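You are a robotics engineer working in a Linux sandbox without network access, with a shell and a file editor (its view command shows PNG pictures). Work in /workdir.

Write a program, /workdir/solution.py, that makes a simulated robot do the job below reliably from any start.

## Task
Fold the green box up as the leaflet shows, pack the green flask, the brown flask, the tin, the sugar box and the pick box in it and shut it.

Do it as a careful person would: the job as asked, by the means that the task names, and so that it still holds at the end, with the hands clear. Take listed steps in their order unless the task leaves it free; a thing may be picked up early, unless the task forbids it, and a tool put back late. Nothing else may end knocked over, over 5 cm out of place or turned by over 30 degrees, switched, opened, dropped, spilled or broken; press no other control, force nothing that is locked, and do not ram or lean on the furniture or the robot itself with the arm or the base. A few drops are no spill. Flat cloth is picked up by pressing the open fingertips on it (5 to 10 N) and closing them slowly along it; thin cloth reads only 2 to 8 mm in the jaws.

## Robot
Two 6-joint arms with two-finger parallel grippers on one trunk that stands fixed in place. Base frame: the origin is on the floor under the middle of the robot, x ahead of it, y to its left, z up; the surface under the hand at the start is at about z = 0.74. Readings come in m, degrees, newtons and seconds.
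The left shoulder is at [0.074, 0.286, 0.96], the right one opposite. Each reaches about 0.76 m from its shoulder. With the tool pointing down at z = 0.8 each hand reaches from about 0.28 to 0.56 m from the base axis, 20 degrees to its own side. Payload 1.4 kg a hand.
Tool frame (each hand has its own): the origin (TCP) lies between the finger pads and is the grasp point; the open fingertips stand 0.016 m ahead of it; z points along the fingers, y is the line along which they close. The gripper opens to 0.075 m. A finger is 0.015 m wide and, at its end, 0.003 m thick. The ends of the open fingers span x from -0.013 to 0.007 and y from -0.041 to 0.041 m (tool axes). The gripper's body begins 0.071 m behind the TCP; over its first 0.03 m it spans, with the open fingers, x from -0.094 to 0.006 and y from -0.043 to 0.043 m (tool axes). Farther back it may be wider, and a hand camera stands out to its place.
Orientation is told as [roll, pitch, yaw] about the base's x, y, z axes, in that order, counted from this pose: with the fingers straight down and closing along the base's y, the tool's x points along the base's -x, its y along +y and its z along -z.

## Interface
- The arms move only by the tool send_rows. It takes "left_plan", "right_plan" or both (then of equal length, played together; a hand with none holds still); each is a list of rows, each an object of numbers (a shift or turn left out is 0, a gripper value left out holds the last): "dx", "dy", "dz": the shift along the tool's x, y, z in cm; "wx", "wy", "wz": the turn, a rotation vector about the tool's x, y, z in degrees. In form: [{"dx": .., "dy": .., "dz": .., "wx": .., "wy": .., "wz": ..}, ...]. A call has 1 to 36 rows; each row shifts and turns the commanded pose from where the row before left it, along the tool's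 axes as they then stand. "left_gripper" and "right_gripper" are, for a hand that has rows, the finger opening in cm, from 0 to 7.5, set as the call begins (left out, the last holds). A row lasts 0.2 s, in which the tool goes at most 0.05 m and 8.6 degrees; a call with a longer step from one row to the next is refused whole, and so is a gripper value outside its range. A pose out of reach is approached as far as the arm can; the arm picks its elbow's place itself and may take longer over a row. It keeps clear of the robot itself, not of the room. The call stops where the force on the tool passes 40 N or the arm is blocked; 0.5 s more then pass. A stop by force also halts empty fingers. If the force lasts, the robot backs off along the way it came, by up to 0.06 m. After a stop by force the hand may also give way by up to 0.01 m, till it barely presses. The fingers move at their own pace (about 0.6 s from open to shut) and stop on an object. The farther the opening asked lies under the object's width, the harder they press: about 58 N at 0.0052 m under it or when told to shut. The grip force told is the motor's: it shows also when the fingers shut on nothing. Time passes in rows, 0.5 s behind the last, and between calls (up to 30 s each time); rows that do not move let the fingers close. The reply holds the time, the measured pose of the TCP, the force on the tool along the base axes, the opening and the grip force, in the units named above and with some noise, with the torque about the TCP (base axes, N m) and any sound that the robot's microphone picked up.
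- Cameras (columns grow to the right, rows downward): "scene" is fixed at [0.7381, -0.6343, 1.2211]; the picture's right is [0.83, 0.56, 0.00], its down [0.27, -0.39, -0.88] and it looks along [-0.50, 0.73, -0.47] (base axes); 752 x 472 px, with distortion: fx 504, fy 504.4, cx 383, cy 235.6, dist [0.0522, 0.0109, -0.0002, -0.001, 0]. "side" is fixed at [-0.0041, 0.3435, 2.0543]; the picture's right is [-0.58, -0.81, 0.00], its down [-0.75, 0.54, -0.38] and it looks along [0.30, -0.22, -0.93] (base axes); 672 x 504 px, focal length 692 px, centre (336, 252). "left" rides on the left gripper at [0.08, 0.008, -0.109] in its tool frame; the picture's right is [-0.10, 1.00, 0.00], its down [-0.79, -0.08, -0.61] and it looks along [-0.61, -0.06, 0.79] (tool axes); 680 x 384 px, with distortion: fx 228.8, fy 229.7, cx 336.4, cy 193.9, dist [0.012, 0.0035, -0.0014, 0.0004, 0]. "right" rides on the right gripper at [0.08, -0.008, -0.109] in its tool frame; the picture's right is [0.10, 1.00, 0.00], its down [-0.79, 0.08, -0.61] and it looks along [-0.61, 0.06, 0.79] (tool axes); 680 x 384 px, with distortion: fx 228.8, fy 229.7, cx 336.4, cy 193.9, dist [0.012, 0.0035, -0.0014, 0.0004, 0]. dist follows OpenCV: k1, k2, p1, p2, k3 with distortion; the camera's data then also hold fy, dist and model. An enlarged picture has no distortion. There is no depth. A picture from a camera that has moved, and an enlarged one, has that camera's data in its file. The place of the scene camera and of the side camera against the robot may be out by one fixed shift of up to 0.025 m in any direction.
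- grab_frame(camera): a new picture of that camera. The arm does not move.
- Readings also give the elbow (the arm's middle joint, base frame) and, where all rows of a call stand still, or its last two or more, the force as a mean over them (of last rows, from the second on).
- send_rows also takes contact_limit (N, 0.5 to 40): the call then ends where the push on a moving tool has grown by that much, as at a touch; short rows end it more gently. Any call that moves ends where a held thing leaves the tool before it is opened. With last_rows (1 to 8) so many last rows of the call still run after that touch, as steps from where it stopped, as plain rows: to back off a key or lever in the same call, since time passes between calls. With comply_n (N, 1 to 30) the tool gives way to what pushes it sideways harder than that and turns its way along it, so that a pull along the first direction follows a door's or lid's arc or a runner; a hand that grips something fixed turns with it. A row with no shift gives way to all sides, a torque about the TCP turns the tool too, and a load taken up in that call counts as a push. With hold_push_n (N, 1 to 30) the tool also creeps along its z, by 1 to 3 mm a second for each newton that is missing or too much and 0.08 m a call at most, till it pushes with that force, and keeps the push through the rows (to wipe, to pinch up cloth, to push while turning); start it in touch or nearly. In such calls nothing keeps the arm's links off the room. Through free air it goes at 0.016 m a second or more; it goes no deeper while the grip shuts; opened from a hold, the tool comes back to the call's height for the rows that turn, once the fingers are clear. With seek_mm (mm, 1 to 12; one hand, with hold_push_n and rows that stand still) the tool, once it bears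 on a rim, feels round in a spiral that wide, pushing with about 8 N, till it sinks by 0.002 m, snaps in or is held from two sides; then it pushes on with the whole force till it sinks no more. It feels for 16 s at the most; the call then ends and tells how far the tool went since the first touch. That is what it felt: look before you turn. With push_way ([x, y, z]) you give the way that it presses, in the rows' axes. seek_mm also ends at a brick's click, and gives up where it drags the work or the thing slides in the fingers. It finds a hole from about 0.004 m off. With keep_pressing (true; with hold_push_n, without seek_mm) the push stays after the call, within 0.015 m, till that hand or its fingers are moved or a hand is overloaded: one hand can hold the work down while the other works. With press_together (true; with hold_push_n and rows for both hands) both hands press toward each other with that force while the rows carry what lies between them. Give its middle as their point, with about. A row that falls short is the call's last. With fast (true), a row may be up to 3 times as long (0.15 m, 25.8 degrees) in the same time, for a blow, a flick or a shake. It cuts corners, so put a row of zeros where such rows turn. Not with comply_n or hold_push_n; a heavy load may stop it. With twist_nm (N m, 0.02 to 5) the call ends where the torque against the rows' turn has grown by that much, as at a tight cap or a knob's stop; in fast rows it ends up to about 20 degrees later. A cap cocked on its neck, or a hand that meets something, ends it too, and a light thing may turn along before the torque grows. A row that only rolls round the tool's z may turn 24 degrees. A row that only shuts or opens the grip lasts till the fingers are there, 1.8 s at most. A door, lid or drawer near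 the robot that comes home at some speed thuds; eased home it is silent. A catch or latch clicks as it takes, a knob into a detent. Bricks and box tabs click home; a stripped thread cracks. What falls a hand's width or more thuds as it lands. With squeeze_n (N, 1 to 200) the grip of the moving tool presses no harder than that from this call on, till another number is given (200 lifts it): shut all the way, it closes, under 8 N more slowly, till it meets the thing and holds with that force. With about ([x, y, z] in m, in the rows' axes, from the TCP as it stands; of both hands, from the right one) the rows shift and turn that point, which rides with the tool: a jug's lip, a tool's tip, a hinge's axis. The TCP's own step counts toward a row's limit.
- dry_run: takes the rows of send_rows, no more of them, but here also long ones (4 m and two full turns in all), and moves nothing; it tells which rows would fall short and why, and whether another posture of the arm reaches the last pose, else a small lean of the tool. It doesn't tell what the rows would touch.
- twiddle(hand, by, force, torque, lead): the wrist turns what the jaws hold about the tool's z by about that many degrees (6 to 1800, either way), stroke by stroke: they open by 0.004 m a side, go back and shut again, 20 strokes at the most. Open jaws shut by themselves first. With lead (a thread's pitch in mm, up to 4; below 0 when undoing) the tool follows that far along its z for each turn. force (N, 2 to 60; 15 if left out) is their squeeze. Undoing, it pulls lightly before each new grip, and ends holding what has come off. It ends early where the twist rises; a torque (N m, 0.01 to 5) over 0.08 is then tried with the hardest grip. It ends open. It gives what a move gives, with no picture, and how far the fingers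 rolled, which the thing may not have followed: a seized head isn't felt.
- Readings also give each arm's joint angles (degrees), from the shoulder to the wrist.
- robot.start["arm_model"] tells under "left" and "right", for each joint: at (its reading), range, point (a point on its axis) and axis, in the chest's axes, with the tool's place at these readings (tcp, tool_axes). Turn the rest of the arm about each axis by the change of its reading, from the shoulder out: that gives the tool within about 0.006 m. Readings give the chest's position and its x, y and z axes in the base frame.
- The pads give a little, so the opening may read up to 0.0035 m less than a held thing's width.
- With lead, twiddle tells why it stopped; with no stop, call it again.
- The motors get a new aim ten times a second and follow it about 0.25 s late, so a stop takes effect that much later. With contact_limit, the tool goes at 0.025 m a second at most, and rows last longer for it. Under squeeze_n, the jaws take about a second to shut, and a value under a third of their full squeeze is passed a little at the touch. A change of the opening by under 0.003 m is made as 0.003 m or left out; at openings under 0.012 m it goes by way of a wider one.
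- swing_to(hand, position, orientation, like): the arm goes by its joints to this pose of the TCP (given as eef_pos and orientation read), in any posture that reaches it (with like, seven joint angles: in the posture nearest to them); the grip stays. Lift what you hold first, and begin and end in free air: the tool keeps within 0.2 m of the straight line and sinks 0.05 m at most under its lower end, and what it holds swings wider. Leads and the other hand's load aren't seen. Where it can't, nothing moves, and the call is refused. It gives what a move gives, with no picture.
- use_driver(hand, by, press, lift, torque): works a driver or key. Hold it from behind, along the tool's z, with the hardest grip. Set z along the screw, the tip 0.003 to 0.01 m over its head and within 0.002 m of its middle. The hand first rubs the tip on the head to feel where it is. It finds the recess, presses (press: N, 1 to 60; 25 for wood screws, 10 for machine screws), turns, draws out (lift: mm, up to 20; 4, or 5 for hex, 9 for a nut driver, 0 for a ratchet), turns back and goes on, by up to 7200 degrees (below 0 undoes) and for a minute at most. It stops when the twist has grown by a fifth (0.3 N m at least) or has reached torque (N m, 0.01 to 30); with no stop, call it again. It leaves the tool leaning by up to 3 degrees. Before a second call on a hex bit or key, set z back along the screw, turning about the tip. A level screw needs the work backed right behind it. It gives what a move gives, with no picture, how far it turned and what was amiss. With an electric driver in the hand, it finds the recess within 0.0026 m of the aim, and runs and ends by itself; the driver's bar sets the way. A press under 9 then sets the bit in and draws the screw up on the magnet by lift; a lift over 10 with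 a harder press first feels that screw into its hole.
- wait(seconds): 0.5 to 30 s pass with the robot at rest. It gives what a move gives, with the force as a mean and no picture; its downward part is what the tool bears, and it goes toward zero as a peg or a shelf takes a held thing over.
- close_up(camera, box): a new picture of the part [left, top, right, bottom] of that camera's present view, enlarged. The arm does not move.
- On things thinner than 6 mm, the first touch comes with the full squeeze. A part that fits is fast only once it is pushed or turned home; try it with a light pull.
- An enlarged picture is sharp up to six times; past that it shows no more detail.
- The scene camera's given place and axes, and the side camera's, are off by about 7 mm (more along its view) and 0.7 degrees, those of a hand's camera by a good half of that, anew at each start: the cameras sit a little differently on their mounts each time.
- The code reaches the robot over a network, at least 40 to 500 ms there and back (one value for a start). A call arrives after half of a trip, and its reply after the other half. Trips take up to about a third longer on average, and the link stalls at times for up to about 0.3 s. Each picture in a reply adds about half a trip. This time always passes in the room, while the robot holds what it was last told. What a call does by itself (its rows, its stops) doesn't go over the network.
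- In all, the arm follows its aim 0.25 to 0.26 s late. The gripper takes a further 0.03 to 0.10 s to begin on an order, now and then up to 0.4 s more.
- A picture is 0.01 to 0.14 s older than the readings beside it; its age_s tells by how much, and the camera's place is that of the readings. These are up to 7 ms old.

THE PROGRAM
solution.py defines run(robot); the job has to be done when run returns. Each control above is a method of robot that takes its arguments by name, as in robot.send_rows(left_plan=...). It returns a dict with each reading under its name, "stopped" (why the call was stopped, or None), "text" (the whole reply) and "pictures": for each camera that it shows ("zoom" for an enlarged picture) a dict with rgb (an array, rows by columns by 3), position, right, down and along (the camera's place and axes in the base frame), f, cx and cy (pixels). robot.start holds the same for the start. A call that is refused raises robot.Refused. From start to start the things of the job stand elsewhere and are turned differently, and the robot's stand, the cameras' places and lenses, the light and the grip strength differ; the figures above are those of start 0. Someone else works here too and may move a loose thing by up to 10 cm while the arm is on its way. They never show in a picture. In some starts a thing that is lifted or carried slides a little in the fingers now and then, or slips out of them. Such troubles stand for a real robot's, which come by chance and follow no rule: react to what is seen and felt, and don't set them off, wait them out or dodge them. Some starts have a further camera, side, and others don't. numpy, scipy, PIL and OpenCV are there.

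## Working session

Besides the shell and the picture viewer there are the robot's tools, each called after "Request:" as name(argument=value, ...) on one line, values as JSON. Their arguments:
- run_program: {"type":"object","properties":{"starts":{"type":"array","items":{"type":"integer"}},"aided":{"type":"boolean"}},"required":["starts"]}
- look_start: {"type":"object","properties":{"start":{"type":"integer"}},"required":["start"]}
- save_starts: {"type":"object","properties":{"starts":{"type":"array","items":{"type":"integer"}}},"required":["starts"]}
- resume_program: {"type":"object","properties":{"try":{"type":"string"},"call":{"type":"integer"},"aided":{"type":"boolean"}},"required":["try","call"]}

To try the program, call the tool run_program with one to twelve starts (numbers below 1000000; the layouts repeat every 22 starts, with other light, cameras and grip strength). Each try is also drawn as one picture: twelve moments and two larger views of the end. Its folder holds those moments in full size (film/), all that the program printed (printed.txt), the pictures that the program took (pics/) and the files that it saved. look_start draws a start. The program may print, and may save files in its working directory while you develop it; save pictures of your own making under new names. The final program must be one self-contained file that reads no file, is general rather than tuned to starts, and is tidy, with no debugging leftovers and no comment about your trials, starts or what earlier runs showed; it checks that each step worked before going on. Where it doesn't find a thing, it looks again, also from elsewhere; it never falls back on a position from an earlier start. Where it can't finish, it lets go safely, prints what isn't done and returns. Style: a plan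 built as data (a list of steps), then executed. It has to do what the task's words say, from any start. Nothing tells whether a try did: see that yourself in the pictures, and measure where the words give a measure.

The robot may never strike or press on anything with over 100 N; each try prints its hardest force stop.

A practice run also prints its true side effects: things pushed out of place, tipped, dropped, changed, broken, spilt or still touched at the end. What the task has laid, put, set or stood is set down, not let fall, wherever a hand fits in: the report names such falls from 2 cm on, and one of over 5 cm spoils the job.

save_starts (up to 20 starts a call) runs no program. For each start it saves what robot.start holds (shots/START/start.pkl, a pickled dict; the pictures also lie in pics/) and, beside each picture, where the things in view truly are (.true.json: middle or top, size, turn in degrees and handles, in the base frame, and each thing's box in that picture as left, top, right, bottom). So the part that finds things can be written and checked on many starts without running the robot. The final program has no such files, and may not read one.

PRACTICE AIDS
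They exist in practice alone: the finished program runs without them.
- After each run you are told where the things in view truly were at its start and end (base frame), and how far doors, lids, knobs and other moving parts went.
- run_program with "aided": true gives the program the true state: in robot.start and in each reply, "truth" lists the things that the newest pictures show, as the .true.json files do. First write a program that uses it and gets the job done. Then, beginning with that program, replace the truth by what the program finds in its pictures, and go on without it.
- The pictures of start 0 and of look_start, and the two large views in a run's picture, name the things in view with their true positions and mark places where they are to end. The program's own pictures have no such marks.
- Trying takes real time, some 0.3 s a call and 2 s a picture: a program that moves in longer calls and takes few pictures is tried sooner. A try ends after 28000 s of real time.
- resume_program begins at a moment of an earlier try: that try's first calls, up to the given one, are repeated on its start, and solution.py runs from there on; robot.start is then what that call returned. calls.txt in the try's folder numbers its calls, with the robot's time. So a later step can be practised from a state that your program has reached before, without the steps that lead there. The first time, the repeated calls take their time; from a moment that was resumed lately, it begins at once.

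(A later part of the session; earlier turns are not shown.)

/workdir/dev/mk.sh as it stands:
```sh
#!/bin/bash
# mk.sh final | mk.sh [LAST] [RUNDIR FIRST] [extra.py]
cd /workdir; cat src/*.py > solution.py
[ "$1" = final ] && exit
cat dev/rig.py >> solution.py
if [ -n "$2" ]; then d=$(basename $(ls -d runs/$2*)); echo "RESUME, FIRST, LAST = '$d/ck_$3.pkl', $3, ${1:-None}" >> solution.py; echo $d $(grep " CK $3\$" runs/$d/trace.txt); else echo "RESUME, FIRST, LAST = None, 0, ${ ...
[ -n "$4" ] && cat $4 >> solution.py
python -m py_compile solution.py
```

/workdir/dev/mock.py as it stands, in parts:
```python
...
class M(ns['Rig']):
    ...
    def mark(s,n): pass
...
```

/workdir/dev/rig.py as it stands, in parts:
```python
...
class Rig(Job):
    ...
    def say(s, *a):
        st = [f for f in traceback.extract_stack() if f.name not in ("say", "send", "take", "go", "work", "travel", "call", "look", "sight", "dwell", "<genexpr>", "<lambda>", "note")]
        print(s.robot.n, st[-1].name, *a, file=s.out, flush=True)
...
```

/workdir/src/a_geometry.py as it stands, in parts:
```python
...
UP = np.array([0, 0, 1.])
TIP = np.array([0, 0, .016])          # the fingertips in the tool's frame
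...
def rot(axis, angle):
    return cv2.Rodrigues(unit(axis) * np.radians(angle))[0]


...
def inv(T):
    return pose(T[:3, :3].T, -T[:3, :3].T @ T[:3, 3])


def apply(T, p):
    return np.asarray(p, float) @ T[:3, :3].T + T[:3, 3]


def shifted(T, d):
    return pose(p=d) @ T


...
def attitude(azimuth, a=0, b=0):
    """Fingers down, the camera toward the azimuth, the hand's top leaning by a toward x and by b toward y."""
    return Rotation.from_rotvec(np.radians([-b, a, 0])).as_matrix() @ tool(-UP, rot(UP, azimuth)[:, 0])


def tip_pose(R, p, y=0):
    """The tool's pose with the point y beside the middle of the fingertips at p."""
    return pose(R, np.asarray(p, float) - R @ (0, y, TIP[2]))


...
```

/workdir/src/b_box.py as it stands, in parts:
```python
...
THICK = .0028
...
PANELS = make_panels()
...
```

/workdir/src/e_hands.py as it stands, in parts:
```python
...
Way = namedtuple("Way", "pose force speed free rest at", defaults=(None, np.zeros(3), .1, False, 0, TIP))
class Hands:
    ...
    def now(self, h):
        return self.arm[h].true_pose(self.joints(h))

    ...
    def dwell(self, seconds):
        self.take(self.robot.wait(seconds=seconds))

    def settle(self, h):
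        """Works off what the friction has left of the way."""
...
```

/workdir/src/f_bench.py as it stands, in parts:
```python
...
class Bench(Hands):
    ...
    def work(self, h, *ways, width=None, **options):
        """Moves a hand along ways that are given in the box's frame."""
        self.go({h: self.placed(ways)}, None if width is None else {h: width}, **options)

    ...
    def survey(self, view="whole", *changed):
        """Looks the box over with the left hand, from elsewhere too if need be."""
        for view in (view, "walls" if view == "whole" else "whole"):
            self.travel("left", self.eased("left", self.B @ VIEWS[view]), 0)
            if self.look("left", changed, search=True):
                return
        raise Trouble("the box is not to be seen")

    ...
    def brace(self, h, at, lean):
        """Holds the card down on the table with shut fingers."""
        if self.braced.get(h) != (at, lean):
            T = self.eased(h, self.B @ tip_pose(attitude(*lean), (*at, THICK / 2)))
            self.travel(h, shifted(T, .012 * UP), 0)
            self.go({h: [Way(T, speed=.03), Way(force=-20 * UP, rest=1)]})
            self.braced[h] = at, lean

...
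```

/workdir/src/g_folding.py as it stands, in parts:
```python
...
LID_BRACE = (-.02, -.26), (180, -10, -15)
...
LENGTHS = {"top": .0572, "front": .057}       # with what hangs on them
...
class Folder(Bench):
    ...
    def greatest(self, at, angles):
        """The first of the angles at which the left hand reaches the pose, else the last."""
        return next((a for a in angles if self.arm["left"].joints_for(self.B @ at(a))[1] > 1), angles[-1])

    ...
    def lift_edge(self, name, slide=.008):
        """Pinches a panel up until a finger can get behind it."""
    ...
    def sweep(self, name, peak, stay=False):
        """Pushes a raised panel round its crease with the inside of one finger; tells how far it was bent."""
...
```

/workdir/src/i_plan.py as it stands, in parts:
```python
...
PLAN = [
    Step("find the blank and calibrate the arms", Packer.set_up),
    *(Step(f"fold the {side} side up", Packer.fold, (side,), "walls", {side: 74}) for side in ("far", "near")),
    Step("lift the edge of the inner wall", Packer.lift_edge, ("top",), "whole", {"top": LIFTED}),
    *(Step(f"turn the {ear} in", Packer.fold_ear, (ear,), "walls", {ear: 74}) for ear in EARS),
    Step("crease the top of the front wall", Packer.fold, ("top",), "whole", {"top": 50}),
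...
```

```bash
cd /workdir; for k in 4 7; do echo == $k; sed -n '/STEP 9/,$p' runs/067_start$k/trace.txt | grep -v "back_off\|park\|anchor" | cut -c1-140 | head -62; done
```

```text
== 4
192 run STEP 9 roll the front wall in and lock it
193 approach L -23 140 20 e -3 0 -2 F 0 -0 1 w66/0 box -0 -0 -0   
194 approach LOOK n68 s0.80 c0.96 k1 B 387 350 -7 box -1 -1 -0  
195 approach L -23 140 20 e -3 1 -2 F 1 -0 2 w66/0 box -1 -1 -0   
196 settle L -20 140 21 e 0 1 -1 F 0 -0 1 w66/0 box -1 -1 -0   
197 pinch L -16 139 -1 e 4 1 1 F -0 -4 -2 w66/2 box -1 -1 -0   
198 pinch L -16 93 -0 e 4 -0 -0 F -1 -6 -19 w66/1 box -1 -1 -0 top=74  
199 pinch L -15 91 -0 e 5 -2 -0 F -0 -6 -19 w60/11 box -1 -1 -0 top=90  
200 pinch L -16 71 1 e 4 -2 -1 F -0 -7 -20 w59/10 box -1 -1 -0 front=8  
201 pinch L -14 74 -4 e 6 2 -5 F -0 -10 -16 w50/8 box -1 -1 -0 front=47  
202 pinch L -19 109 41 e 1 4 -1 F -0 -1 0 w75/0 box -1 -1 -0 front=22 top=70  
203 survey L -15 108 102 e 5 2 2 F -1 -0 0 w75/0 box -1 -1 -0   
204 survey L -71 -30 211 e -1 0 1 F -0 -0 0 w0/38 box -1 -1 -0   
205 survey LOOK n207 s0.81 c0.94 k2 front:21~2.3/22 B 387 348 -7 box -1 0 -0  
206 approach L -24 115 21 e -4 1 -1 F 1 -0 1 w75/0 box -1 0 -0   
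207 approach LOOK n91 s0.90 c0.92 k1 B 386 351 -7 box 0 -3 -0  
208 approach L -22 113 19 e -2 -1 -3 F 0 -0 1 w75/0 box 0 -3 -0   
209 settle L -21 113 21 e -1 -0 -2 F 0 -0 1 w75/0 box 0 -3 -0   
210 sweep L -23 80 45 e -3 -2 -0 F 0 -3 1 w75/0 box 0 -3 -0 t3 near=84 NFE=91 front=86 top=68 FFE=94  
211 lock_front L -22 89 39 e -2 5 -5 F 2 -3 1 w75/0 box 0 -3 -0 NFE=87 front=74 FFE=87  
212 lock_front L -22 90 41 e -2 7 -3 F 1 -4 -2 w63/6 box 0 -3 -0 t2 front=70 top=78  
213 lock_front L -22 90 41 e -2 6 -3 F - w50/1 box 0 -3 -0 t2 front=73 top=81 inner=8  stopped in row 1 (left hand): the held thing left the
214 lock_front L -21 89 40 e -1 6 -4 F 1 -4 -2 w50/1 box 0 -3 -0 t2   
215 lock_front L -21 85 41 e -1 2 -3 F 2 -2 -0 w39/3 box 0 -3 -0 NFE=94 front=80 FFE=96  
216 lock_front L -20 82 47 e -0 -1 15 F 0 1 -11 w38/0 box 0 -3 -0 near=91 NFE=106 front=91 top=86 inner=15 FFE=107  
217 lock_front L -22 81 47 e -2 -2 19 F -0 2 -13 w31/18 box 0 -3 -0 top=82 inner=24  
218 lock_front L -21 80 48 e -1 -3 26 F -0 2 -17 w23/32 box 0 -3 -0 top=78 inner=32 FFE=105  
219 lock_front L -20 57 49 e -0 0 19 F -0 0 -16 w27/0 box 0 -3 -0 NFE=104 top=83 inner=23  
220 lock_front L -16 87 87 e 4 3 2 F -1 -1 -1 w30/0 box 0 -3 -0 near=86 NFE=87 front=51 top=71 inner=13 FFE=86  
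221 survey L -69 -26 212 e 1 4 2 F -0 -1 -1 w0/42 box 0 -3 -0   
222 survey LOOK n311 s0.96 c0.92 k2 front:49~1.3/51 B 386 348 -7 box -0 0 -0  
229 survey L -70 -31 210 e -0 -1 -0 F -0 -0 -0 w0/44 box 0 -1 -0   
230 survey LOOK n333 s0.97 c0.92 k2 front:49~1.3/50 B 386 346 -7 box 0 1 -0  
231 brace R -25 -260 12 e -5 -0 -1 F 0 -1 4 w0/43 box 0 1 -0   
232 brace R -26 -262 -1 e -6 -2 -2 F 1 0 -20 w0/43 box 0 1 -0   
233 approach L -23 98 45 e -3 0 -1 F 0 -0 -0 w75/0 box 0 1 -0   
234 approach LOOK n137 s0.75 c0.96 k1 B 387 347 -7 box -1 -0 -0  
235 approach L -19 99 45 e 1 1 0 F -0 -0 -1 w75/0 box -1 -0 -0   
236 sweep L -20 79 47 e -0 -3 2 F 0 -3 -1 w75/1 box -1 -1 -0 t3 NFE=96 front=91 top=66 FFE=98  
237 lock_front L -19 85 41 e 1 2 -3 F 1 -3 -0 w75/1 box -1 -0 -0 NFE=89 front=85 FFE=89  
238 lock_front L -20 83 43 e 0 -1 -1 F 0 -3 -1 w62/1 box -1 -0 -0 NFE=92 front=88 FFE=94  
239 lock_front L -20 82 44 e -0 -1 0 F 1 -2 -0 w50/1 box -1 -0 -0 t2   
240 lock_front L -20 83 42 e 0 -0 -2 F 1 -3 -1 w38/1 box -1 -0 -0 top=64  
241 lock_front L -19 83 33 e 1 0 1 F 0 0 -4 w38/0 box -1 -0 -0 near=90 front=91 top=98 inner=25  
242 lock_front L -20 85 33 e -0 2 5 F - w28/6 box -1 -0 -0 inner=38 FFE=92  stopped in row 1 (left hand): the held thing left the tool; the 
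243 lock_front L -20 86 32 e 0 2 4 F -0 -0 -6 w28/5 box -1 -0 -0   
244 lock_front L -20 85 31 e 0 2 9 F -0 0 -9 w18/5 box -1 -0 -0 inner=58  
245 lock_front L -19 57 29 e 1 1 -1 F -0 -0 -4 w27/2 box -1 -0 -0 NFE=90 inner=46 FFE=90  
246 lock_front L -19 57 9 e 1 1 6 F -0 0 -8 w27/4 box -1 -0 -0 inner=59  
247 lock_front L -19 65 9 e 1 1 6 F -0 0 -4 w22/20 box -1 -0 -0 front=89 top=89 inner=75  
248 lock_front L -20 71 9 e 0 -3 6 F -0 1 -4 w22/16 box -1 -0 -0   
249 lock_front L -20 73 9 e 0 -1 6 F -0 1 -4 w18/25 box -1 -0 -0 top=78 inner=90  
250 lock_front L -17 86 87 e 3 3 2 F -0 -0 1 w30/0 box -1 -0 -0 top=75 inner=96  
251 survey L -70 -29 212 e 0 1 2 F -0 -0 -1 w0/41 box -1 -0 -0   
252 survey LOOK n228 s0.95 c0.95 k2 front:87~1.0/89 B 386 348 -7 box 1 0 -0  
== 7
225 run STEP 9 roll the front wall in and lock it
226 approach L -23 136 23 e -3 3 1 F 0 -0 0 w66/0 box 1 1 -0   
227 approach LOOK n92 s0.74 c0.96 k1 B 428 346 2 box -1 4 -0  
228 approach L -22 137 22 e -2 3 0 F 0 -0 0 w66/0 box -1 4 -0   
229 settle L -19 133 22 e 1 -1 -0 F -0 -0 -0 w66/0 box -1 4 -0   
230 pinch L -16 139 2 e 4 2 3 F -0 -4 -6 w66/2 box -1 4 -0   
231 pinch L -16 94 3 e 4 1 3 F -1 -7 -23 w66/0 box -1 4 -0 top=74  
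232 pinch L -16 94 3 e 4 2 3 F -1 -7 -22 w62/14 box -1 4 -0 top=90  
233 pinch L -16 74 4 e 4 1 2 F -0 -7 -22 w61/12 box -1 4 -0 front=8  
234 pinch L -15 79 -1 e 5 6 -2 F -0 -10 -18 w50/10 box 0 3 -0 front=47  
235 pinch L -21 112 42 e -1 6 1 F 0 -1 -1 w75/0 box 0 3 -0 front=22 top=69  
236 survey L -17 110 103 e 3 4 3 F -0 -1 -1 w75/0 box 0 3 -0   
237 survey L -70 -30 212 e 0 0 2 F 0 -0 -2 w0/42 box 0 3 -0   
238 survey LOOK n236 s0.95 c0.95 k2 front:27~2.1/22 B 429 349 2 box -0 -0 -0  
239 approach L -23 115 27 e -3 4 -0 F 1 -0 -0 w74/0 box -0 -0 -0   
240 approach LOOK n136 s0.72 c0.95 k1 B 426 352 2 box 2 -3 -0  
241 approach L -20 113 27 e -0 2 -1 F 0 -0 -1 w74/0 box 2 -3 -0   
242 sweep L -21 82 50 e -1 1 5 F 0 -3 -4 w75/2 box 2 -3 -0 near=85 NFE=91 front=86 FFE=89  
243 lock_front L -21 85 45 e -1 2 1 F 1 -3 -1 w75/1 box 2 -3 -0 NFE=89 front=83 top=67  
244 lock_front L -21 82 48 e -1 -1 4 F 0 -3 -1 w62/1 box 2 -3 -0 front=86  
245 lock_front L -21 82 47 e -1 -2 3 F 0 -3 -1 w50/1 box 2 -3 -0   
246 lock_front L -21 81 48 e -1 -2 4 F 0 -3 -1 w38/0 box 2 -3 -0 NFE=91  
247 lock_front L -21 83 35 e -1 -0 3 F 0 0 -5 w38/0 box 2 -3 -0 near=90 front=88 top=97 inner=30  
248 lock_front L -21 84 34 e -1 1 6 F - w26/2 box 2 -3 -0 inner=46  stopped in row 1 (left hand): the held thing left the tool; the commande
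249 lock_front L -21 85 33 e -1 2 5 F 0 0 -6 w26/3 box 2 -3 -0   
250 lock_front L -21 84 33 e -1 0 11 F - w18/8 box 2 -3 -0 inner=63  stopped in row 1 (left hand): the held thing left the tool; the command
251 lock_front L -21 84 32 e -1 1 10 F 0 0 -9 w18/8 box 2 -3 -0   
252 lock_front L -19 55 27 e 1 -1 -3 F -0 0 -5 w27/2 box 2 -3 -0 inner=52  
253 lock_front L -18 62 4 e 2 6 1 F 0 -1 -4 w36/0 box 2 -3 -0 top=86 inner=78  
254 lock_front L -19 66 5 e 1 3 2 F - w20/1 box 2 -3 -0 top=70 inner=106  stopped in row 1 (left hand): the held thing left the tool; the co
255 lock_front L -19 67 5 e 1 3 2 F -0 -0 -1 w20/0 box 2 -3 -0   
256 lock_front L -20 73 5 e 0 -1 2 F -0 0 -1 w12/11 box 2 -3 -0   
257 lock_front L -20 75 5 e 0 0 2 F -0 -0 -1 w9/26 box 2 -3 -0 front=90 inner=110  
258 lock_front L -17 85 88 e 3 2 3 F -0 -0 -1 w30/0 box 2 -3 -0   
259 survey L -71 -30 211 e -1 -0 1 F -0 0 -0 w0/45 box 2 -3 -0   
260 survey LOOK n226 s0.96 c0.97 k2 front:88~1.0/90 B 427 350 2 box 2 -1 -0  
267 survey L -71 -31 210 e -1 -1 -0 F -0 0 0 w0/45 box 2 -2 -0   
268 survey LOOK n250 s0.97 c0.97 k2 front:87~1.0/90 B 427 347 2 box 1 1 -0  
269 brace R -26 -256 11 e -6 4 -3 F 0 -2 4 w0/44 box 1 1 -0   
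270 brace R -30 -259 -1 e -10 1 -2 F 1 -1 -20 w0/44 box 1 1 -0   
271 approach L -22 63 59 e -2 0 0 F 0 -0 0 w75/0 box 1 1 -0   
272 approach LOOK n90 s0.73 c0.97 k1 B 427 349 2 box 1 -1 -0  
273 approach L -21 63 58 e -1 -0 -1 F 0 -0 1 w75/0 box 1 -1 -0   
274 sweep L -20 83 46 e 0 1 1 F 0 -1 -0 w75/0 box 1 -1 -0   
275 lock_front L -19 83 43 e 1 -0 -1 F 0 -3 -1 w75/0 box 1 -1 -0   
276 lock_front L -19 82 44 e 1 -1 0 F 0 -3 -1 w62/1 box 1 -1 -0   
277 lock_front L -19 82 45 e 1 -1 1 F 1 -2 0 w50/0 box 1 -1 -0 near=88  
278 lock_front L -20 83 43 e -0 0 -1 F 1 -3 -1 w38/1 box 1 -1 -0   
279 lock_front L -20 83 26 e 0 0 -6 F -0 -0 -1 w38/0 box 1 -1 -0 inner=106  
280 lock_front L -22 86 21 e -2 3 -7 F 0 -1 -0 w28/0 box 1 -1 -0   
281 lock_front L -19 87 18 e 1 4 -4 F -0 -1 -2 w18/0 box 1 -1 -0   
282 lock_front L -21 61 25 e -1 4 -5 F 0 -1 -1 w27/0 box 1 -1 -0   
283 lock_front L -21 60 4 e -1 4 1 F 0 -1 -4 w27/0 box 1 -1 -0   
284 lock_front L -21 66 4 e -1 2 1 F 0 -1 -2 w20/0 box 1 -1 -0   
285 lock_front L -21 76 5 e -1 2 2 F 0 -0 -1 w9/12 box 1 -1 -0 inner=109  
286 lock_front L -21 77 5 e -1 2 2 F 0 -0 -1 w8/38 box 1 -1 -0   
287 lock_front L -16 88 88 e 4 4 3 F -0 -1 -3 w30/0 box 1 -1 -0   
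288 survey L -70 -30 212 e 0 0 2 F -0 -0 -1 w0/44 box 1 -1 -0   
289 survey LOOK n229 s0.96 c0.97 k2 front:88~1.0/90 B 427 348 2 box 1 0 -0  
```

```bash
cd /workdir && for k in 5; do echo == $k; sed -n '/STEP 8/,$p' runs/067_start$k/trace.txt | grep -v "back_off\|park\|anchor" | cut -c1-140 | head -50; done; echo == 0; sed -n '/STEP 9/,/STEP 10/p' runs/063_start0/trace.txt | grep lock_front | cut -c1-140; for k in 5 10; do grep -h "top:" runs/067_start$k/trace.txt | cut -c1-120; done
```

```text
== 5
162 run STEP 8 crease the top of the front wall
163 approach L -27 163 14 e -2 -0 -2 F 0 0 -0 w74/0 box 0 -0 0   
164 approach LOOK n100 s0.83 c0.97 k1 B 384 348 -1 box -1 -2 0  
165 approach L -24 164 15 e 1 1 -1 F -0 0 -1 w74/0 box -1 -2 0   
166 sweep L -24 136 49 e 1 8 4 F 0 -4 -3 w75/2 box -1 -2 0 front=7 top=22 inner=64  
167 sweep L -24 118 44 e 1 1 3 F -0 -4 -6 w75/1 box -1 -2 0 inner=94  
168 sweep L -24 104 36 e 1 -2 1 F -0 -4 -6 w75/2 box -1 -2 0 inner=116  
169 sweep L -23 96 32 e 2 -10 -2 F -1 -2 -5 w75/1 box -1 -2 0 top=20 inner=126  
170 sweep L -21 80 27 e 4 -26 -7 F -1 0 -4 w74/0 box -1 -2 0 front=1 top=7 inner=75  
171 sweep L -18 116 88 e 7 2 3 F -1 0 -1 w74/0 box -1 -2 0 inner=71  
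172 survey L -68 -30 210 e 2 -0 0 F 0 0 -0 w0/42 box -1 -2 0   
173 survey LOOK n239 s0.93 c0.95 k2 top:76~1.4/7 B 382 346 -1 box 0 -1 0  
173 mark CK 9
173 run STEP 9 roll the front wall in and lock it
174 approach L -21 140 22 e -1 1 -0 F 0 -0 -1 w66/0 box 0 -1 0   
175 approach LOOK n66 s0.78 c0.96 k1 B 384 345 -2 box -1 -0 0  
176 approach L -20 137 20 e -0 -1 -2 F 0 0 -1 w66/0 box -1 -0 0   
177 pinch L -15 140 1 e 5 3 2 F -0 -4 -6 w67/3 box -1 -0 0 inner=76  
178 pinch L -16 94 -0 e 4 2 -0 F -1 -6 -21 w66/2 box -1 -0 0 inner=80  
179 pinch L -17 94 -1 e 3 1 -1 F -1 -6 -20 w66/11 box -1 -0 0 top=10  
180 pinch L -17 73 0 e 3 1 -1 F -1 -7 -21 w65/10 box -1 -0 0 front=7  
181 pinch L -13 77 -1 e 7 4 -3 F -1 -10 -19 w57/9 box -1 -0 0 front=46 top=12  
182 pinch L -17 112 41 e 3 6 0 F -0 -1 -1 w75/0 box -1 -0 0 front=22 top=9 inner=75  
183 survey L -14 110 102 e 6 4 1 F -0 -0 -1 w75/0 box -1 -0 0   
184 survey L -66 -30 212 e 4 -0 2 F -0 0 -1 w0/42 box -1 -0 0   
185 survey LOOK n234 s0.90 c0.94 k2 front:23~2.3/22 B 382 345 -1 box 0 1 0  
186 approach L -21 114 24 e -1 1 -0 F 0 0 -1 w75/0 box 0 1 0   
187 approach BADLOOK n119 s0.51 c0.91 k1 B 382 345 -1 box 0 1 0  
189 survey L -69 -32 211 e 1 -2 1 F 0 0 -1 w0/36 box 0 1 0   
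190 survey LOOK n232 s0.91 c0.94 k1 B 382 345 -1 box 0 1 0  
192 approach L -20 112 25 e 0 -0 0 F 0 0 -2 w75/0 box 0 1 0   
193 approach L -17 113 25 e 3 0 -0 F -0 0 -1 w75/0 box 0 1 0   
194 settle L -20 113 25 e -0 1 -0 F 0 -0 -0 w75/0 box 0 1 0   
195 sweep L -18 82 48 e 2 0 2 F 0 -3 -4 w75/1 box 0 1 0 near=86 NFE=91 front=90 FFE=91  
196 lock_front L -19 83 44 e 1 0 -0 F -0 -4 -3 w75/1 box 0 1 0   
197 lock_front L -19 82 47 e 1 -1 3 F -1 -4 -2 w62/1 box 0 1 0   
198 lock_front L -19 82 46 e 1 -1 2 F -1 -4 -2 w50/0 box 0 1 0   
199 lock_front L -20 83 46 e 0 -1 2 F -1 -5 -3 w38/1 box 0 1 0   
200 lock_front L -19 84 37 e 1 1 5 F 0 1 -8 w38/1 box 0 1 0 top=14 inner=110  
201 lock_front L -20 85 35 e 0 2 7 F 0 1 -7 w30/17 box 0 1 0 top=18 inner=116  
202 lock_front L -20 84 35 e 0 1 13 F 1 1 -11 w22/28 box 0 1 0 top=26 inner=119  
203 lock_front L -18 57 31 e 2 1 1 F 0 0 -8 w28/6 box 0 1 0 top=21 inner=122  
204 lock_front L -18 57 16 e 2 1 13 F 0 0 -15 w28/6 box 0 1 0 top=28 inner=125  
205 lock_front L -18 67 13 e 2 3 10 F 0 -0 -9 w20/19 box 0 1 0 top=40  
206 lock_front L -18 77 11 e 2 3 8 F 0 0 -8 w10/12 box 0 1 0 top=56 inner=122  
207 lock_front L -18 77 11 e 2 3 8 F 0 0 -8 w8/31 box 0 1 0 near=88 top=58  
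208 lock_front L -17 87 87 e 3 4 2 F 0 -0 -1 w30/0 box 0 1 0 NFE=85 front=52 top=29 inner=76 FFE=87  
209 survey L -68 -29 212 e 2 1 2 F -0 -0 -1 w0/42 box 0 1 0   
210 survey LOOK n302 s0.94 c0.96 k2 front:47~1.5/52 B 382 346 -1 box 0 -1 0  
217 survey L -69 -32 211 e 1 -2 1 F -0 0 -1 w0/42 box 0 -3 0   
== 0
207 lock_front L -24 86 42 e -4 2 -2 F 2 -2 2 w75/0 box 0 -2 -0 t2 NFE=88 front=79 top=70 FFE=88  
208 lock_front L -24 83 45 e -4 -0 1 F 1 -3 -0 w62/0 box 0 -2 -0 t3 front=83  
209 lock_front L -24 83 45 e -4 -0 1 F 1 -3 0 w50/1 box 0 -2 -0 t3   
210 lock_front L -24 82 45 e -4 -2 1 F 1 -2 1 w38/1 box 0 -2 -0 t3 NFE=90 front=85  
211 lock_front L -22 82 35 e -2 -1 3 F 0 0 -6 w38/1 box 0 -2 -0 near=90 NFE=93 front=91 top=99 inner=22 FFE=93  
212 lock_front L -23 85 35 e -3 2 7 F 0 0 -7 w27/6 box 0 -2 -0 inner=37  
213 lock_front L -23 85 32 e -3 1 10 F 1 0 -11 w18/5 box 0 -2 -0 inner=58  
214 lock_front L -20 56 30 e -0 -0 0 F 0 0 -5 w27/1 box 0 -2 -0 NFE=91 inner=46 FFE=91  
215 lock_front L -21 57 9 e -1 1 6 F 0 -0 -7 w24/38 box 0 -2 -0 top=92 inner=69  
216 lock_front L -21 67 3 e -1 3 0 F - w20/0 box 0 -2 -0 top=71 inner=104  stopped in row 1 (left hand): the held thing left the tool; the c
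217 lock_front L -21 67 3 e -1 3 -0 F 0 -1 0 w20/0 box 0 -2 -0   
218 lock_front L -22 74 3 e -2 -1 0 F 0 -0 1 w13/12 box 0 -2 -0   
219 lock_front L -22 76 3 e -2 1 0 F 0 -0 0 w9/27 box 0 -2 -0 inner=108  
220 lock_front L -17 86 85 e 3 3 0 F -0 -0 -0 w30/0 box 0 -2 -0 top=82 inner=97 click, click 
115 survey LOOK n191 s0.93 c0.97 k2 top:14~3.3/4 B 382 345 -1 box 0 0 0  
173 survey LOOK n239 s0.93 c0.95 k2 top:76~1.4/7 B 382 346 -1 box 0 -1 0  
117 survey LOOK n186 s0.93 c0.98 k2 top:11~3.2/4 B 380 351 -2 box -4 -2 0  
181 survey LOOK n238 s0.93 c0.97 k2 top:80~1.3/9 B 377 351 -2 box -2 -2 -0  
```

```bash
cd /workdir
for k in 4 7 5 10; do grep -A9 "STEP 3" runs/067_start$k/trace.txt | grep -c . >/dev/null; sed -n '/STEP 3/,/STEP 4/p' runs/067_start$k/trace.txt | grep "top=\|inner=" | sed 's/.*box//' | tr '\n' '|'; sed -n '/STEP 8/,/STEP 9/p' runs/067_start$k/trace.txt | grep "top=\|inner=" | sed 's/.*box//' | tr '\n' '|'; echo; done
cat > dev/x2.py <<'E'
def lock_front(self):
    def at(roll, width, z, push=0, down=0, finger=1, rest=0):
        T = tip_pose(rot((1, 0, 0), -roll) @ attitude(180), (-.02, .0832, z), width / 2)
        return Way(T, np.array([0, -push, -down]), .04, rest=rest, at=(0, finger * width / 2, TIP[2]))
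    self.lift_edge("front", max(.02, .008 + LENGTHS["top"] * np.cos(np.radians(self.angles["top"] - 12))))
    self.brace("right", *LID_BRACE)
    self.sweep("front", 92, stay=True)
    roll = self.greatest(lambda angle: at(angle, .038, .044).pose, range(45, 34, -2))
    for push in (4, 5.5, 7, 8.5):
        self.work("left", at(roll, .075, .044, push, rest=1))
        if apply(inv(self.B) @ self.now("left"), (0, .0375, TIP[2]))[1] < .0852:
            break
    for width in (.062, .05, .038):
        self.work("left", at(roll, width, .044, push), width=width)
    self.work("left", at(20, .038, .044, push - 2, 2), at(0, .038, .042, 1, 4), at(0, .038, .032, 0, 4))
    for width, z in ((.028, .028), (.018, .022)):
        self.work("left", at(0, width, z, 0, 3), width=width)
    self.work("left", at(0, .027, .03, 0, 3, -1), width=.027)
    self.work("left", at(0, .027, .003, 0, 4, -1))
    for width in (.02, .012):
        self.work("left", at(0, width, .003, finger=-1, rest=1), width=width)
    self.mark("hem")
    for squeeze, down, lean in ((8, 20, 0), (12, 30, 0), (15, 20, -10), (25, 20, -20)):
        if self.clicks: break
        self.say("TRY", squeeze, down, lean)
        self.work("left", at(0, .016, .003, finger=-1), at(0, .016, .02, finger=-1), width=.016, squeeze_n=200)
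        self.work("left", at(0, .009, .02, finger=-1, rest=4), width=0, squeeze_n=squeeze)
        self.work("left", at(0, .009, .02, 0, down, -1, 2))
        self.work("left", at(lean, .009, .016, 0, down, -1, 3))
        self.work("left", at(0, .009, .016, 0, 0, -1))
    self.work("left", Way(rest=2), at(0, .009, .085)._replace(speed=.08), width=.03, squeeze_n=200)
    self.angles["front"] = 90
PLAN[9] = PLAN[9]._replace(action=lock_front)
E
dev/mk.sh 10 067_start5 9 dev/x2.py
```

```text
 -2 -2 -0 top=4 inner=4  | -2 -2 -0 top=29 inner=18  | -2 -2 -0 top=10 inner=3  | -1 -3 -0 front=7 top=67 inner=18  | -1 -3 -0 front=4 top=90  | -1 -3 -0 top=116 inner=16  | -1 -3 -0 top=119 inner=14  | -1 -3 -0 front=1 top=70 inner=6  |
 1 -1 0 top=4 inner=4  | 1 -1 0 top=22 inner=26  | 1 -1 0 top=6 inner=8  | 0 -1 -0 front=7 top=52 inner=32  | 0 -1 -0 front=5 top=73  | 0 -1 -0 top=109 inner=30  | 0 -1 -0 top=114 inner=28  | 0 -1 -0 top=117  | 0 -1 -0 front=0 top=69 inner=15  |
 -2 -1 0 top=4 inner=4  | -2 -2 0 top=18 inner=30  | -2 -2 0 top=4 inner=11  | -1 -2 0 front=7 top=22 inner=64  | -1 -2 0 inner=94  | -1 -2 0 inner=116  | -1 -2 0 top=20 inner=126  | -1 -2 0 front=1 top=7 inner=75  | -1 -2 0 inner=71  |
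 -1 -3 -1 top=4 inner=4  | -1 -3 -1 top=17 inner=30  | -2 -3 -1 top=4 inner=10  | -2 -4 -1 front=7 top=22 inner=68  | -2 -4 -1 inner=99  | -2 -4 -1 inner=113  | -2 -4 -1 top=20 inner=120  | -2 -4 -1 front=5 inner=126  | -2 -4 -1 front=0 top=9 inner=74  |
067_start5 173 mark CK 9
```

Request:
resume_program(try="067_start5", call=173, aided=true)

```text
start 5: the program ran to its end; ended at 557 s after 56 calls; force stops 0; side effects: kit box lid is still touched; picture: runs/068_start5/film.png
truly, at the start (base frame, m): green box middle [0.377, 0.145, 0.741], turned 174.0 degrees; green flask middle [0.343, -0.379, 0.758], turned -93.0 degrees; green box inside top [0.377, 0.143, 0.743], turned 174.0 degrees; brown flask middle [0.267, -0.375, 0.758], turned -93.0 degrees; tin middle [0.481, -0.341, 0.757], turned -93.0 degrees; sugar box middle [0.477, -0.431, 0.758], turned -93.0 degrees; pick box middle [0.412, -0.383, 0.757], turned -93.0 degrees; green box right lid wing middle [0.231, -0.055, 0.741], turned to 0.0 degrees (shut 90.0, open 0.0); green box right back ear middle [0.233, 0.053, 0.741], turned to 0.0 degrees (shut 90.0, open 0.0); green box lid middle [0.353, -0.065, 0.741], turned to 0.0 degrees (shut 90.0, open 0.0); green box back wall middle [0.365, 0.037, 0.741], turned to -0.0 degrees (shut 90.0, open 0.0); green box right side middle [0.245, 0.159, 0.741], turned to 0.0 degrees (shut 90.0, open 0.0); green box lid flap middle [0.342, -0.163, 0.741], turned to 0.0 degrees (shut 90.0, open 0.0); green box left lid wing middle [0.474, -0.082, 0.741], turned to 0.0 degrees (shut 90.0, open 0.0); kit goods board middle [0.374, -0.381, 0.744], turned -93.0 degrees; green box left back ear middle [0.497, 0.023, 0.741], turned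 to 0.0 degrees (shut 90.0, open 0.0)
truly, at the end (base frame, m): green box middle [0.384, 0.349, 0.753], turned 179.0 degrees; green flask middle [0.343, -0.379, 0.758], turned -93.0 degrees; green box inside top [0.384, 0.347, 0.755], turned 179.0 degrees; brown flask middle [0.267, -0.375, 0.758], turned -93.0 degrees; tin middle [0.481, -0.341, 0.757], turned -93.0 degrees; sugar box middle [0.477, -0.431, 0.758], turned -93.0 degrees; pick box middle [0.412, -0.383, 0.757], turned -93.0 degrees; green box inner wall middle [0.385, 0.415, 0.818], turned to 76.6 degrees (shut 90.0, open 0.0); green box wall top middle [0.386, 0.443, 0.817], turned to 34.1 degrees (shut 90.0, open 0.0); green box lid flap middle [0.379, 0.04, 0.742], turned to 0.2 degrees (shut 90.0, open 0.0); green box front wall middle [0.385, 0.437, 0.789], turned to 68.6 degrees (shut 90.0, open 0.0); green box lid middle [0.381, 0.138, 0.741], turned to 2.9 degrees (shut 90.0, open 0.0); green box right front ear middle [0.307, 0.426, 0.79], turned to 87.4 degrees (shut 90.0, open 0.0); green box left front ear middle [0.465, 0.423, 0.792], turned to 87.2 degrees (shut 90.0, open 0.0); green box right lid wing middle [0.258, 0.137, 0.742], turned to 0.1 degrees (shut 90.0, open 0.0); green box right side middle [0.276, 0.348, 0.78], turned to 87.5 degrees (shut 90.0, open 0.0)
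truly, parts that move: green box right lid wing turns from 90 (shut) to 0 (open) degrees: 0 at the start, 0 to 0.1 on the way, 0.1 at the end; green box right back ear turns from 90 (shut) to 0 (open) degrees: 0 at the start, -27.7 to 145.9 on the way, 85.2 at the end; green box lid turns from 90 (shut) to 0 (open) degrees: 0 at the start, 0 to 6 on the way, 2.9 at the end; green box back wall turns from 90 (shut) to 0 (open) degrees: -0 at the start, -0.1 to 0.1 on the way, -0 at the end; green box right side turns from 90 (shut) to 0 (open) degrees: 0 at the start, 0 to 146.8 on the way, 87.5 at the end; green box lid flap turns from 90 (shut) to 0 (open) degrees: 0 at the start, 0 to 0.2 on the way, 0.2 at the end; green box left lid wing turns from 90 (shut) to 0 (open) degrees: 0 at the start, 0 to 0.1 on the way, 0.1 at the end; green box left back ear turns from 90 (shut) to 0 (open) degrees: 0 at the start, -13.3 to 146.7 on the way, 83.2 at the end
front=70 calls 229 sim 557 real 157
```

```bash
cd /workdir && grep "lock_front\|CK" runs/068_start5/trace.txt | cut -c1-140
```

```text
197 lock_front L -20 81 46 e 0 -2 2 F -1 -5 -4 w75/0 box 2 1 0   
198 lock_front L -20 81 48 e 0 -2 4 F -1 -5 -4 w62/1 box 2 1 0   
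199 lock_front L -20 81 47 e 0 -2 3 F -1 -6 -4 w50/1 box 2 1 0   
200 lock_front L -21 81 49 e -1 -3 5 F -0 -5 -3 w38/1 box 1 1 0 t2   
201 lock_front L -20 84 36 e -0 0 4 F 0 1 -7 w38/1 box 1 1 0 top=14 inner=111  
202 lock_front L -21 85 35 e -1 2 7 F 1 1 -7 w30/14 box 1 1 0 top=19 inner=116  
203 lock_front L -21 84 35 e -1 1 13 F 1 1 -11 w22/26 box 1 1 0 top=26 inner=119  
204 lock_front L -18 57 32 e 2 1 2 F 0 0 -9 w27/2 box 1 1 0 top=22 inner=121  
205 lock_front L -18 57 16 e 2 1 13 F 0 0 -15 w28/5 box 1 1 0 top=28 inner=126  
206 lock_front L -18 66 10 e 2 3 7 F 0 -0 -8 w21/9 box 1 1 0 top=40 inner=124  
207 lock_front L -18 73 10 e 2 2 7 F - w13/5 box 1 1 0 top=53 inner=122  stopped in row 2 (left hand): the held thing left the tool; the com
208 lock_front L -19 74 9 e 1 3 6 F 0 0 -7 w13/4 box 1 1 0   
208 mark CK hem
208 lock_front TRY 8 20 0
209 lock_front L -18 68 20 e 2 1 -0 F -0 -0 -2 w16/3 box 1 1 0 t3 lid=2 top=50  
210 lock_front L -19 75 19 e 1 1 -1 F -0 -0 -1 w10/9 box 1 1 0 t3 near=88 top=55  
211 lock_front L -19 76 8 e 1 2 -12 F -1 -1 -13 w10/5 box 1 1 0 lid=0 top=58  
212 lock_front L -19 77 2 e 1 3 -14 F -0 -1 -11 w9/29 box 1 1 0   
213 lock_front L -20 77 4 e 0 3 -12 F -0 -1 8 w9/29 box 1 1 0   
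213 lock_front TRY 12 30 0
214 lock_front L -19 68 18 e 1 0 -2 F -0 -0 -0 w16/2 box 1 -0 0 t4 lid=2 top=52 inner=119  
215 lock_front L -20 76 19 e -0 2 -1 F -0 -0 -0 w10/16 box 1 -0 0 t4 lid=5 top=58 inner=121  
216 lock_front L -20 76 2 e 0 2 -18 F -1 -2 -17 w9/13 box 1 1 0 lid=0 top=60  
217 lock_front L -20 77 0 e 0 2 -16 F -1 -1 -19 w9/14 box 1 1 0   
218 lock_front L -20 77 4 e -0 2 -12 F -0 -1 7 w9/13 box 1 1 0   
218 lock_front TRY 15 20 -10
219 lock_front L -20 67 18 e 0 0 -2 F -0 -0 1 w16/2 box 1 -0 0 t4 lid=3 top=52 inner=119  
220 lock_front L -21 75 19 e -1 1 -1 F 0 -0 -0 w9/28 box 1 -0 0 t3 lid=6 top=59  
221 lock_front L -21 76 3 e -1 2 -17 F -1 -2 -10 w9/25 box 1 1 0 lid=0  
222 lock_front L -19 75 3 e 1 0 -11 F -2 -4 -15 w10/32 box 1 1 0   
223 lock_front L -21 76 13 e -1 2 -3 F -0 -1 1 w9/26 box 1 -0 0 t2 lid=3  
223 lock_front TRY 25 20 -20
224 lock_front L -19 67 19 e 1 -0 -1 F -0 0 -0 w16/2 box 1 -0 0 t4 top=53  
225 lock_front L -21 75 19 e -1 1 -1 F 0 -0 0 w9/31 box 1 -0 0 t3 lid=6 top=58 inner=121  
226 lock_front L -21 75 4 e -1 1 -16 F -1 -1 -11 w9/29 box 1 1 0 lid=0 top=60  
227 lock_front L -19 77 5 e 1 3 -8 F 0 -7 -16 w18/29 box 1 1 0   
228 lock_front L -21 76 13 e -1 1 -3 F -0 -1 2 w9/24 box 1 -0 0 t2 lid=3  
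229 lock_front L -18 83 85 e 2 -0 -0 F -0 0 0 w30/0 box 1 -0 0 t8 NFE=88 front=70 top=34 inner=77 FFE=87  
229 mark CK 10
```

```bash
cd /workdir
cat > dev/x2.py <<'E'
def crease_top(self, peak=32):
    root, width = PANELS["top"].at + (-.025, 0, 0), .014
    def upright(z, gap=.006, push=2, width=width):
        return Way(tip_pose(attitude(180), root + (0, gap, z), width / 2), np.array([0, -push, 0]), .05, at=(0, width / 2, TIP[2]))
    def rolled(angle, press=20, push=6, rest=0):
        T = tip_pose(rot((1, 0, 0), angle) @ attitude(180), root + (0, -.007, THICK / 2), -.006)
        return Way(T, np.array([0, -push, -press]), .03, rest=rest, at=(0, -.004, TIP[2]))
    self.lift_edge("top")
    self.brace("right", *LID_BRACE)
    self.sweep("top", 58, stay=True)
    self.work("left", upright(.036, .002), width=width)
    self.work("left", upright(.003), rolled(0, push=2))
    self.work("left", rolled(0, rest=4), width=0, squeeze_n=17)
    for a in (8, 16, 24, peak): self.work("left", rolled(a - 4), rolled(a))
    self.dwell(6)
    self.work("left", rolled(peak / 2, 0, 0), upright(.006, .012, 0, .024), width=.024, squeeze_n=200)
    self.work("left", upright(.075, .022, 0, .024))
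    self.angles["top"] = 75
    self.survey("whole", "top")
def lock_front(self):
    def at(roll, width, z, push=0, down=0, finger=1, rest=0):
        T = tip_pose(rot((1, 0, 0), -roll) @ attitude(180), (-.02, .0832, z), width / 2)
        return Way(T, np.array([0, -push, -down]), .04, rest=rest, at=(0, finger * width / 2, TIP[2]))
    self.lift_edge("front", max(.02, .008 + LENGTHS["top"] * np.cos(np.radians(self.angles["top"] - 12))))
    self.brace("right", *LID_BRACE)
    self.sweep("front", 92, stay=True)
    roll = self.greatest(lambda angle: at(angle, .038, .044).pose, range(45, 34, -2))
    for push in (4, 5.5, 7, 8.5):
        self.work("left", at(roll, .075, .044, push, rest=1))
        if apply(inv(self.B) @ self.now("left"), (0, .0375, TIP[2]))[1] < .0852:
            break
    for width in (.062, .05, .038):
        self.work("left", at(roll, width, .044, push), width=width)
    self.work("left", at(20, .038, .044, push - 2, 2), at(0, .038, .042, 1, 4), at(0, .038, .032, 0, 4))
    for width, z in ((.028, .028), (.018, .022)):
        self.work("left", at(0, width, z, 0, 3), width=width)
    self.work("left", at(0, .027, .03, 0, 3, -1), width=.027)
    self.work("left", at(0, .027, .003, 0, 4, -1))
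    for width in (.02, .012):
        self.work("left", at(0, width, .003, finger=-1, rest=1), width=width)
    self.work("left", at(0, .009, .003, finger=-1, rest=3), width=0, squeeze_n=15)
    self.work("left", Way(rest=2), at(0, .009, .075)._replace(speed=.08), width=.03, squeeze_n=200)
    for u in (.055, -.055):
        T = tip_pose(attitude(90, 0, 0), (u, .0765, .057))
        self.work("left", Way(shifted(T, .015 * UP)), width=.012); self.settle("left")
        self.work("left", Way(T, speed=.03), Way(force=-12 * UP, rest=1))
        self.work("left", Way(force=-25 * UP, rest=1))
        self.work("left", Way(), Way(shifted(T, .015 * UP)))
    self.angles["front"] = 90
PLAN[8] = PLAN[8]._replace(action=crease_top, arguments=())
PLAN[9] = PLAN[9]._replace(action=lock_front)
E
dev/mk.sh 10 067_start5 8 dev/x2.py; python - <<'E'
exec(open('/workdir/dev/lib2.py').read())
print(np.round(attitude(180),2), np.round(rot((1,0,0),30)@attitude(180)[:,2],2))
E
```

```text
067_start5 162 mark CK 8
[[-1.  0.  0.]
 [ 0.  1.  0.]
 [ 0.  0. -1.]] [ 0.    0.5  -0.87]
```

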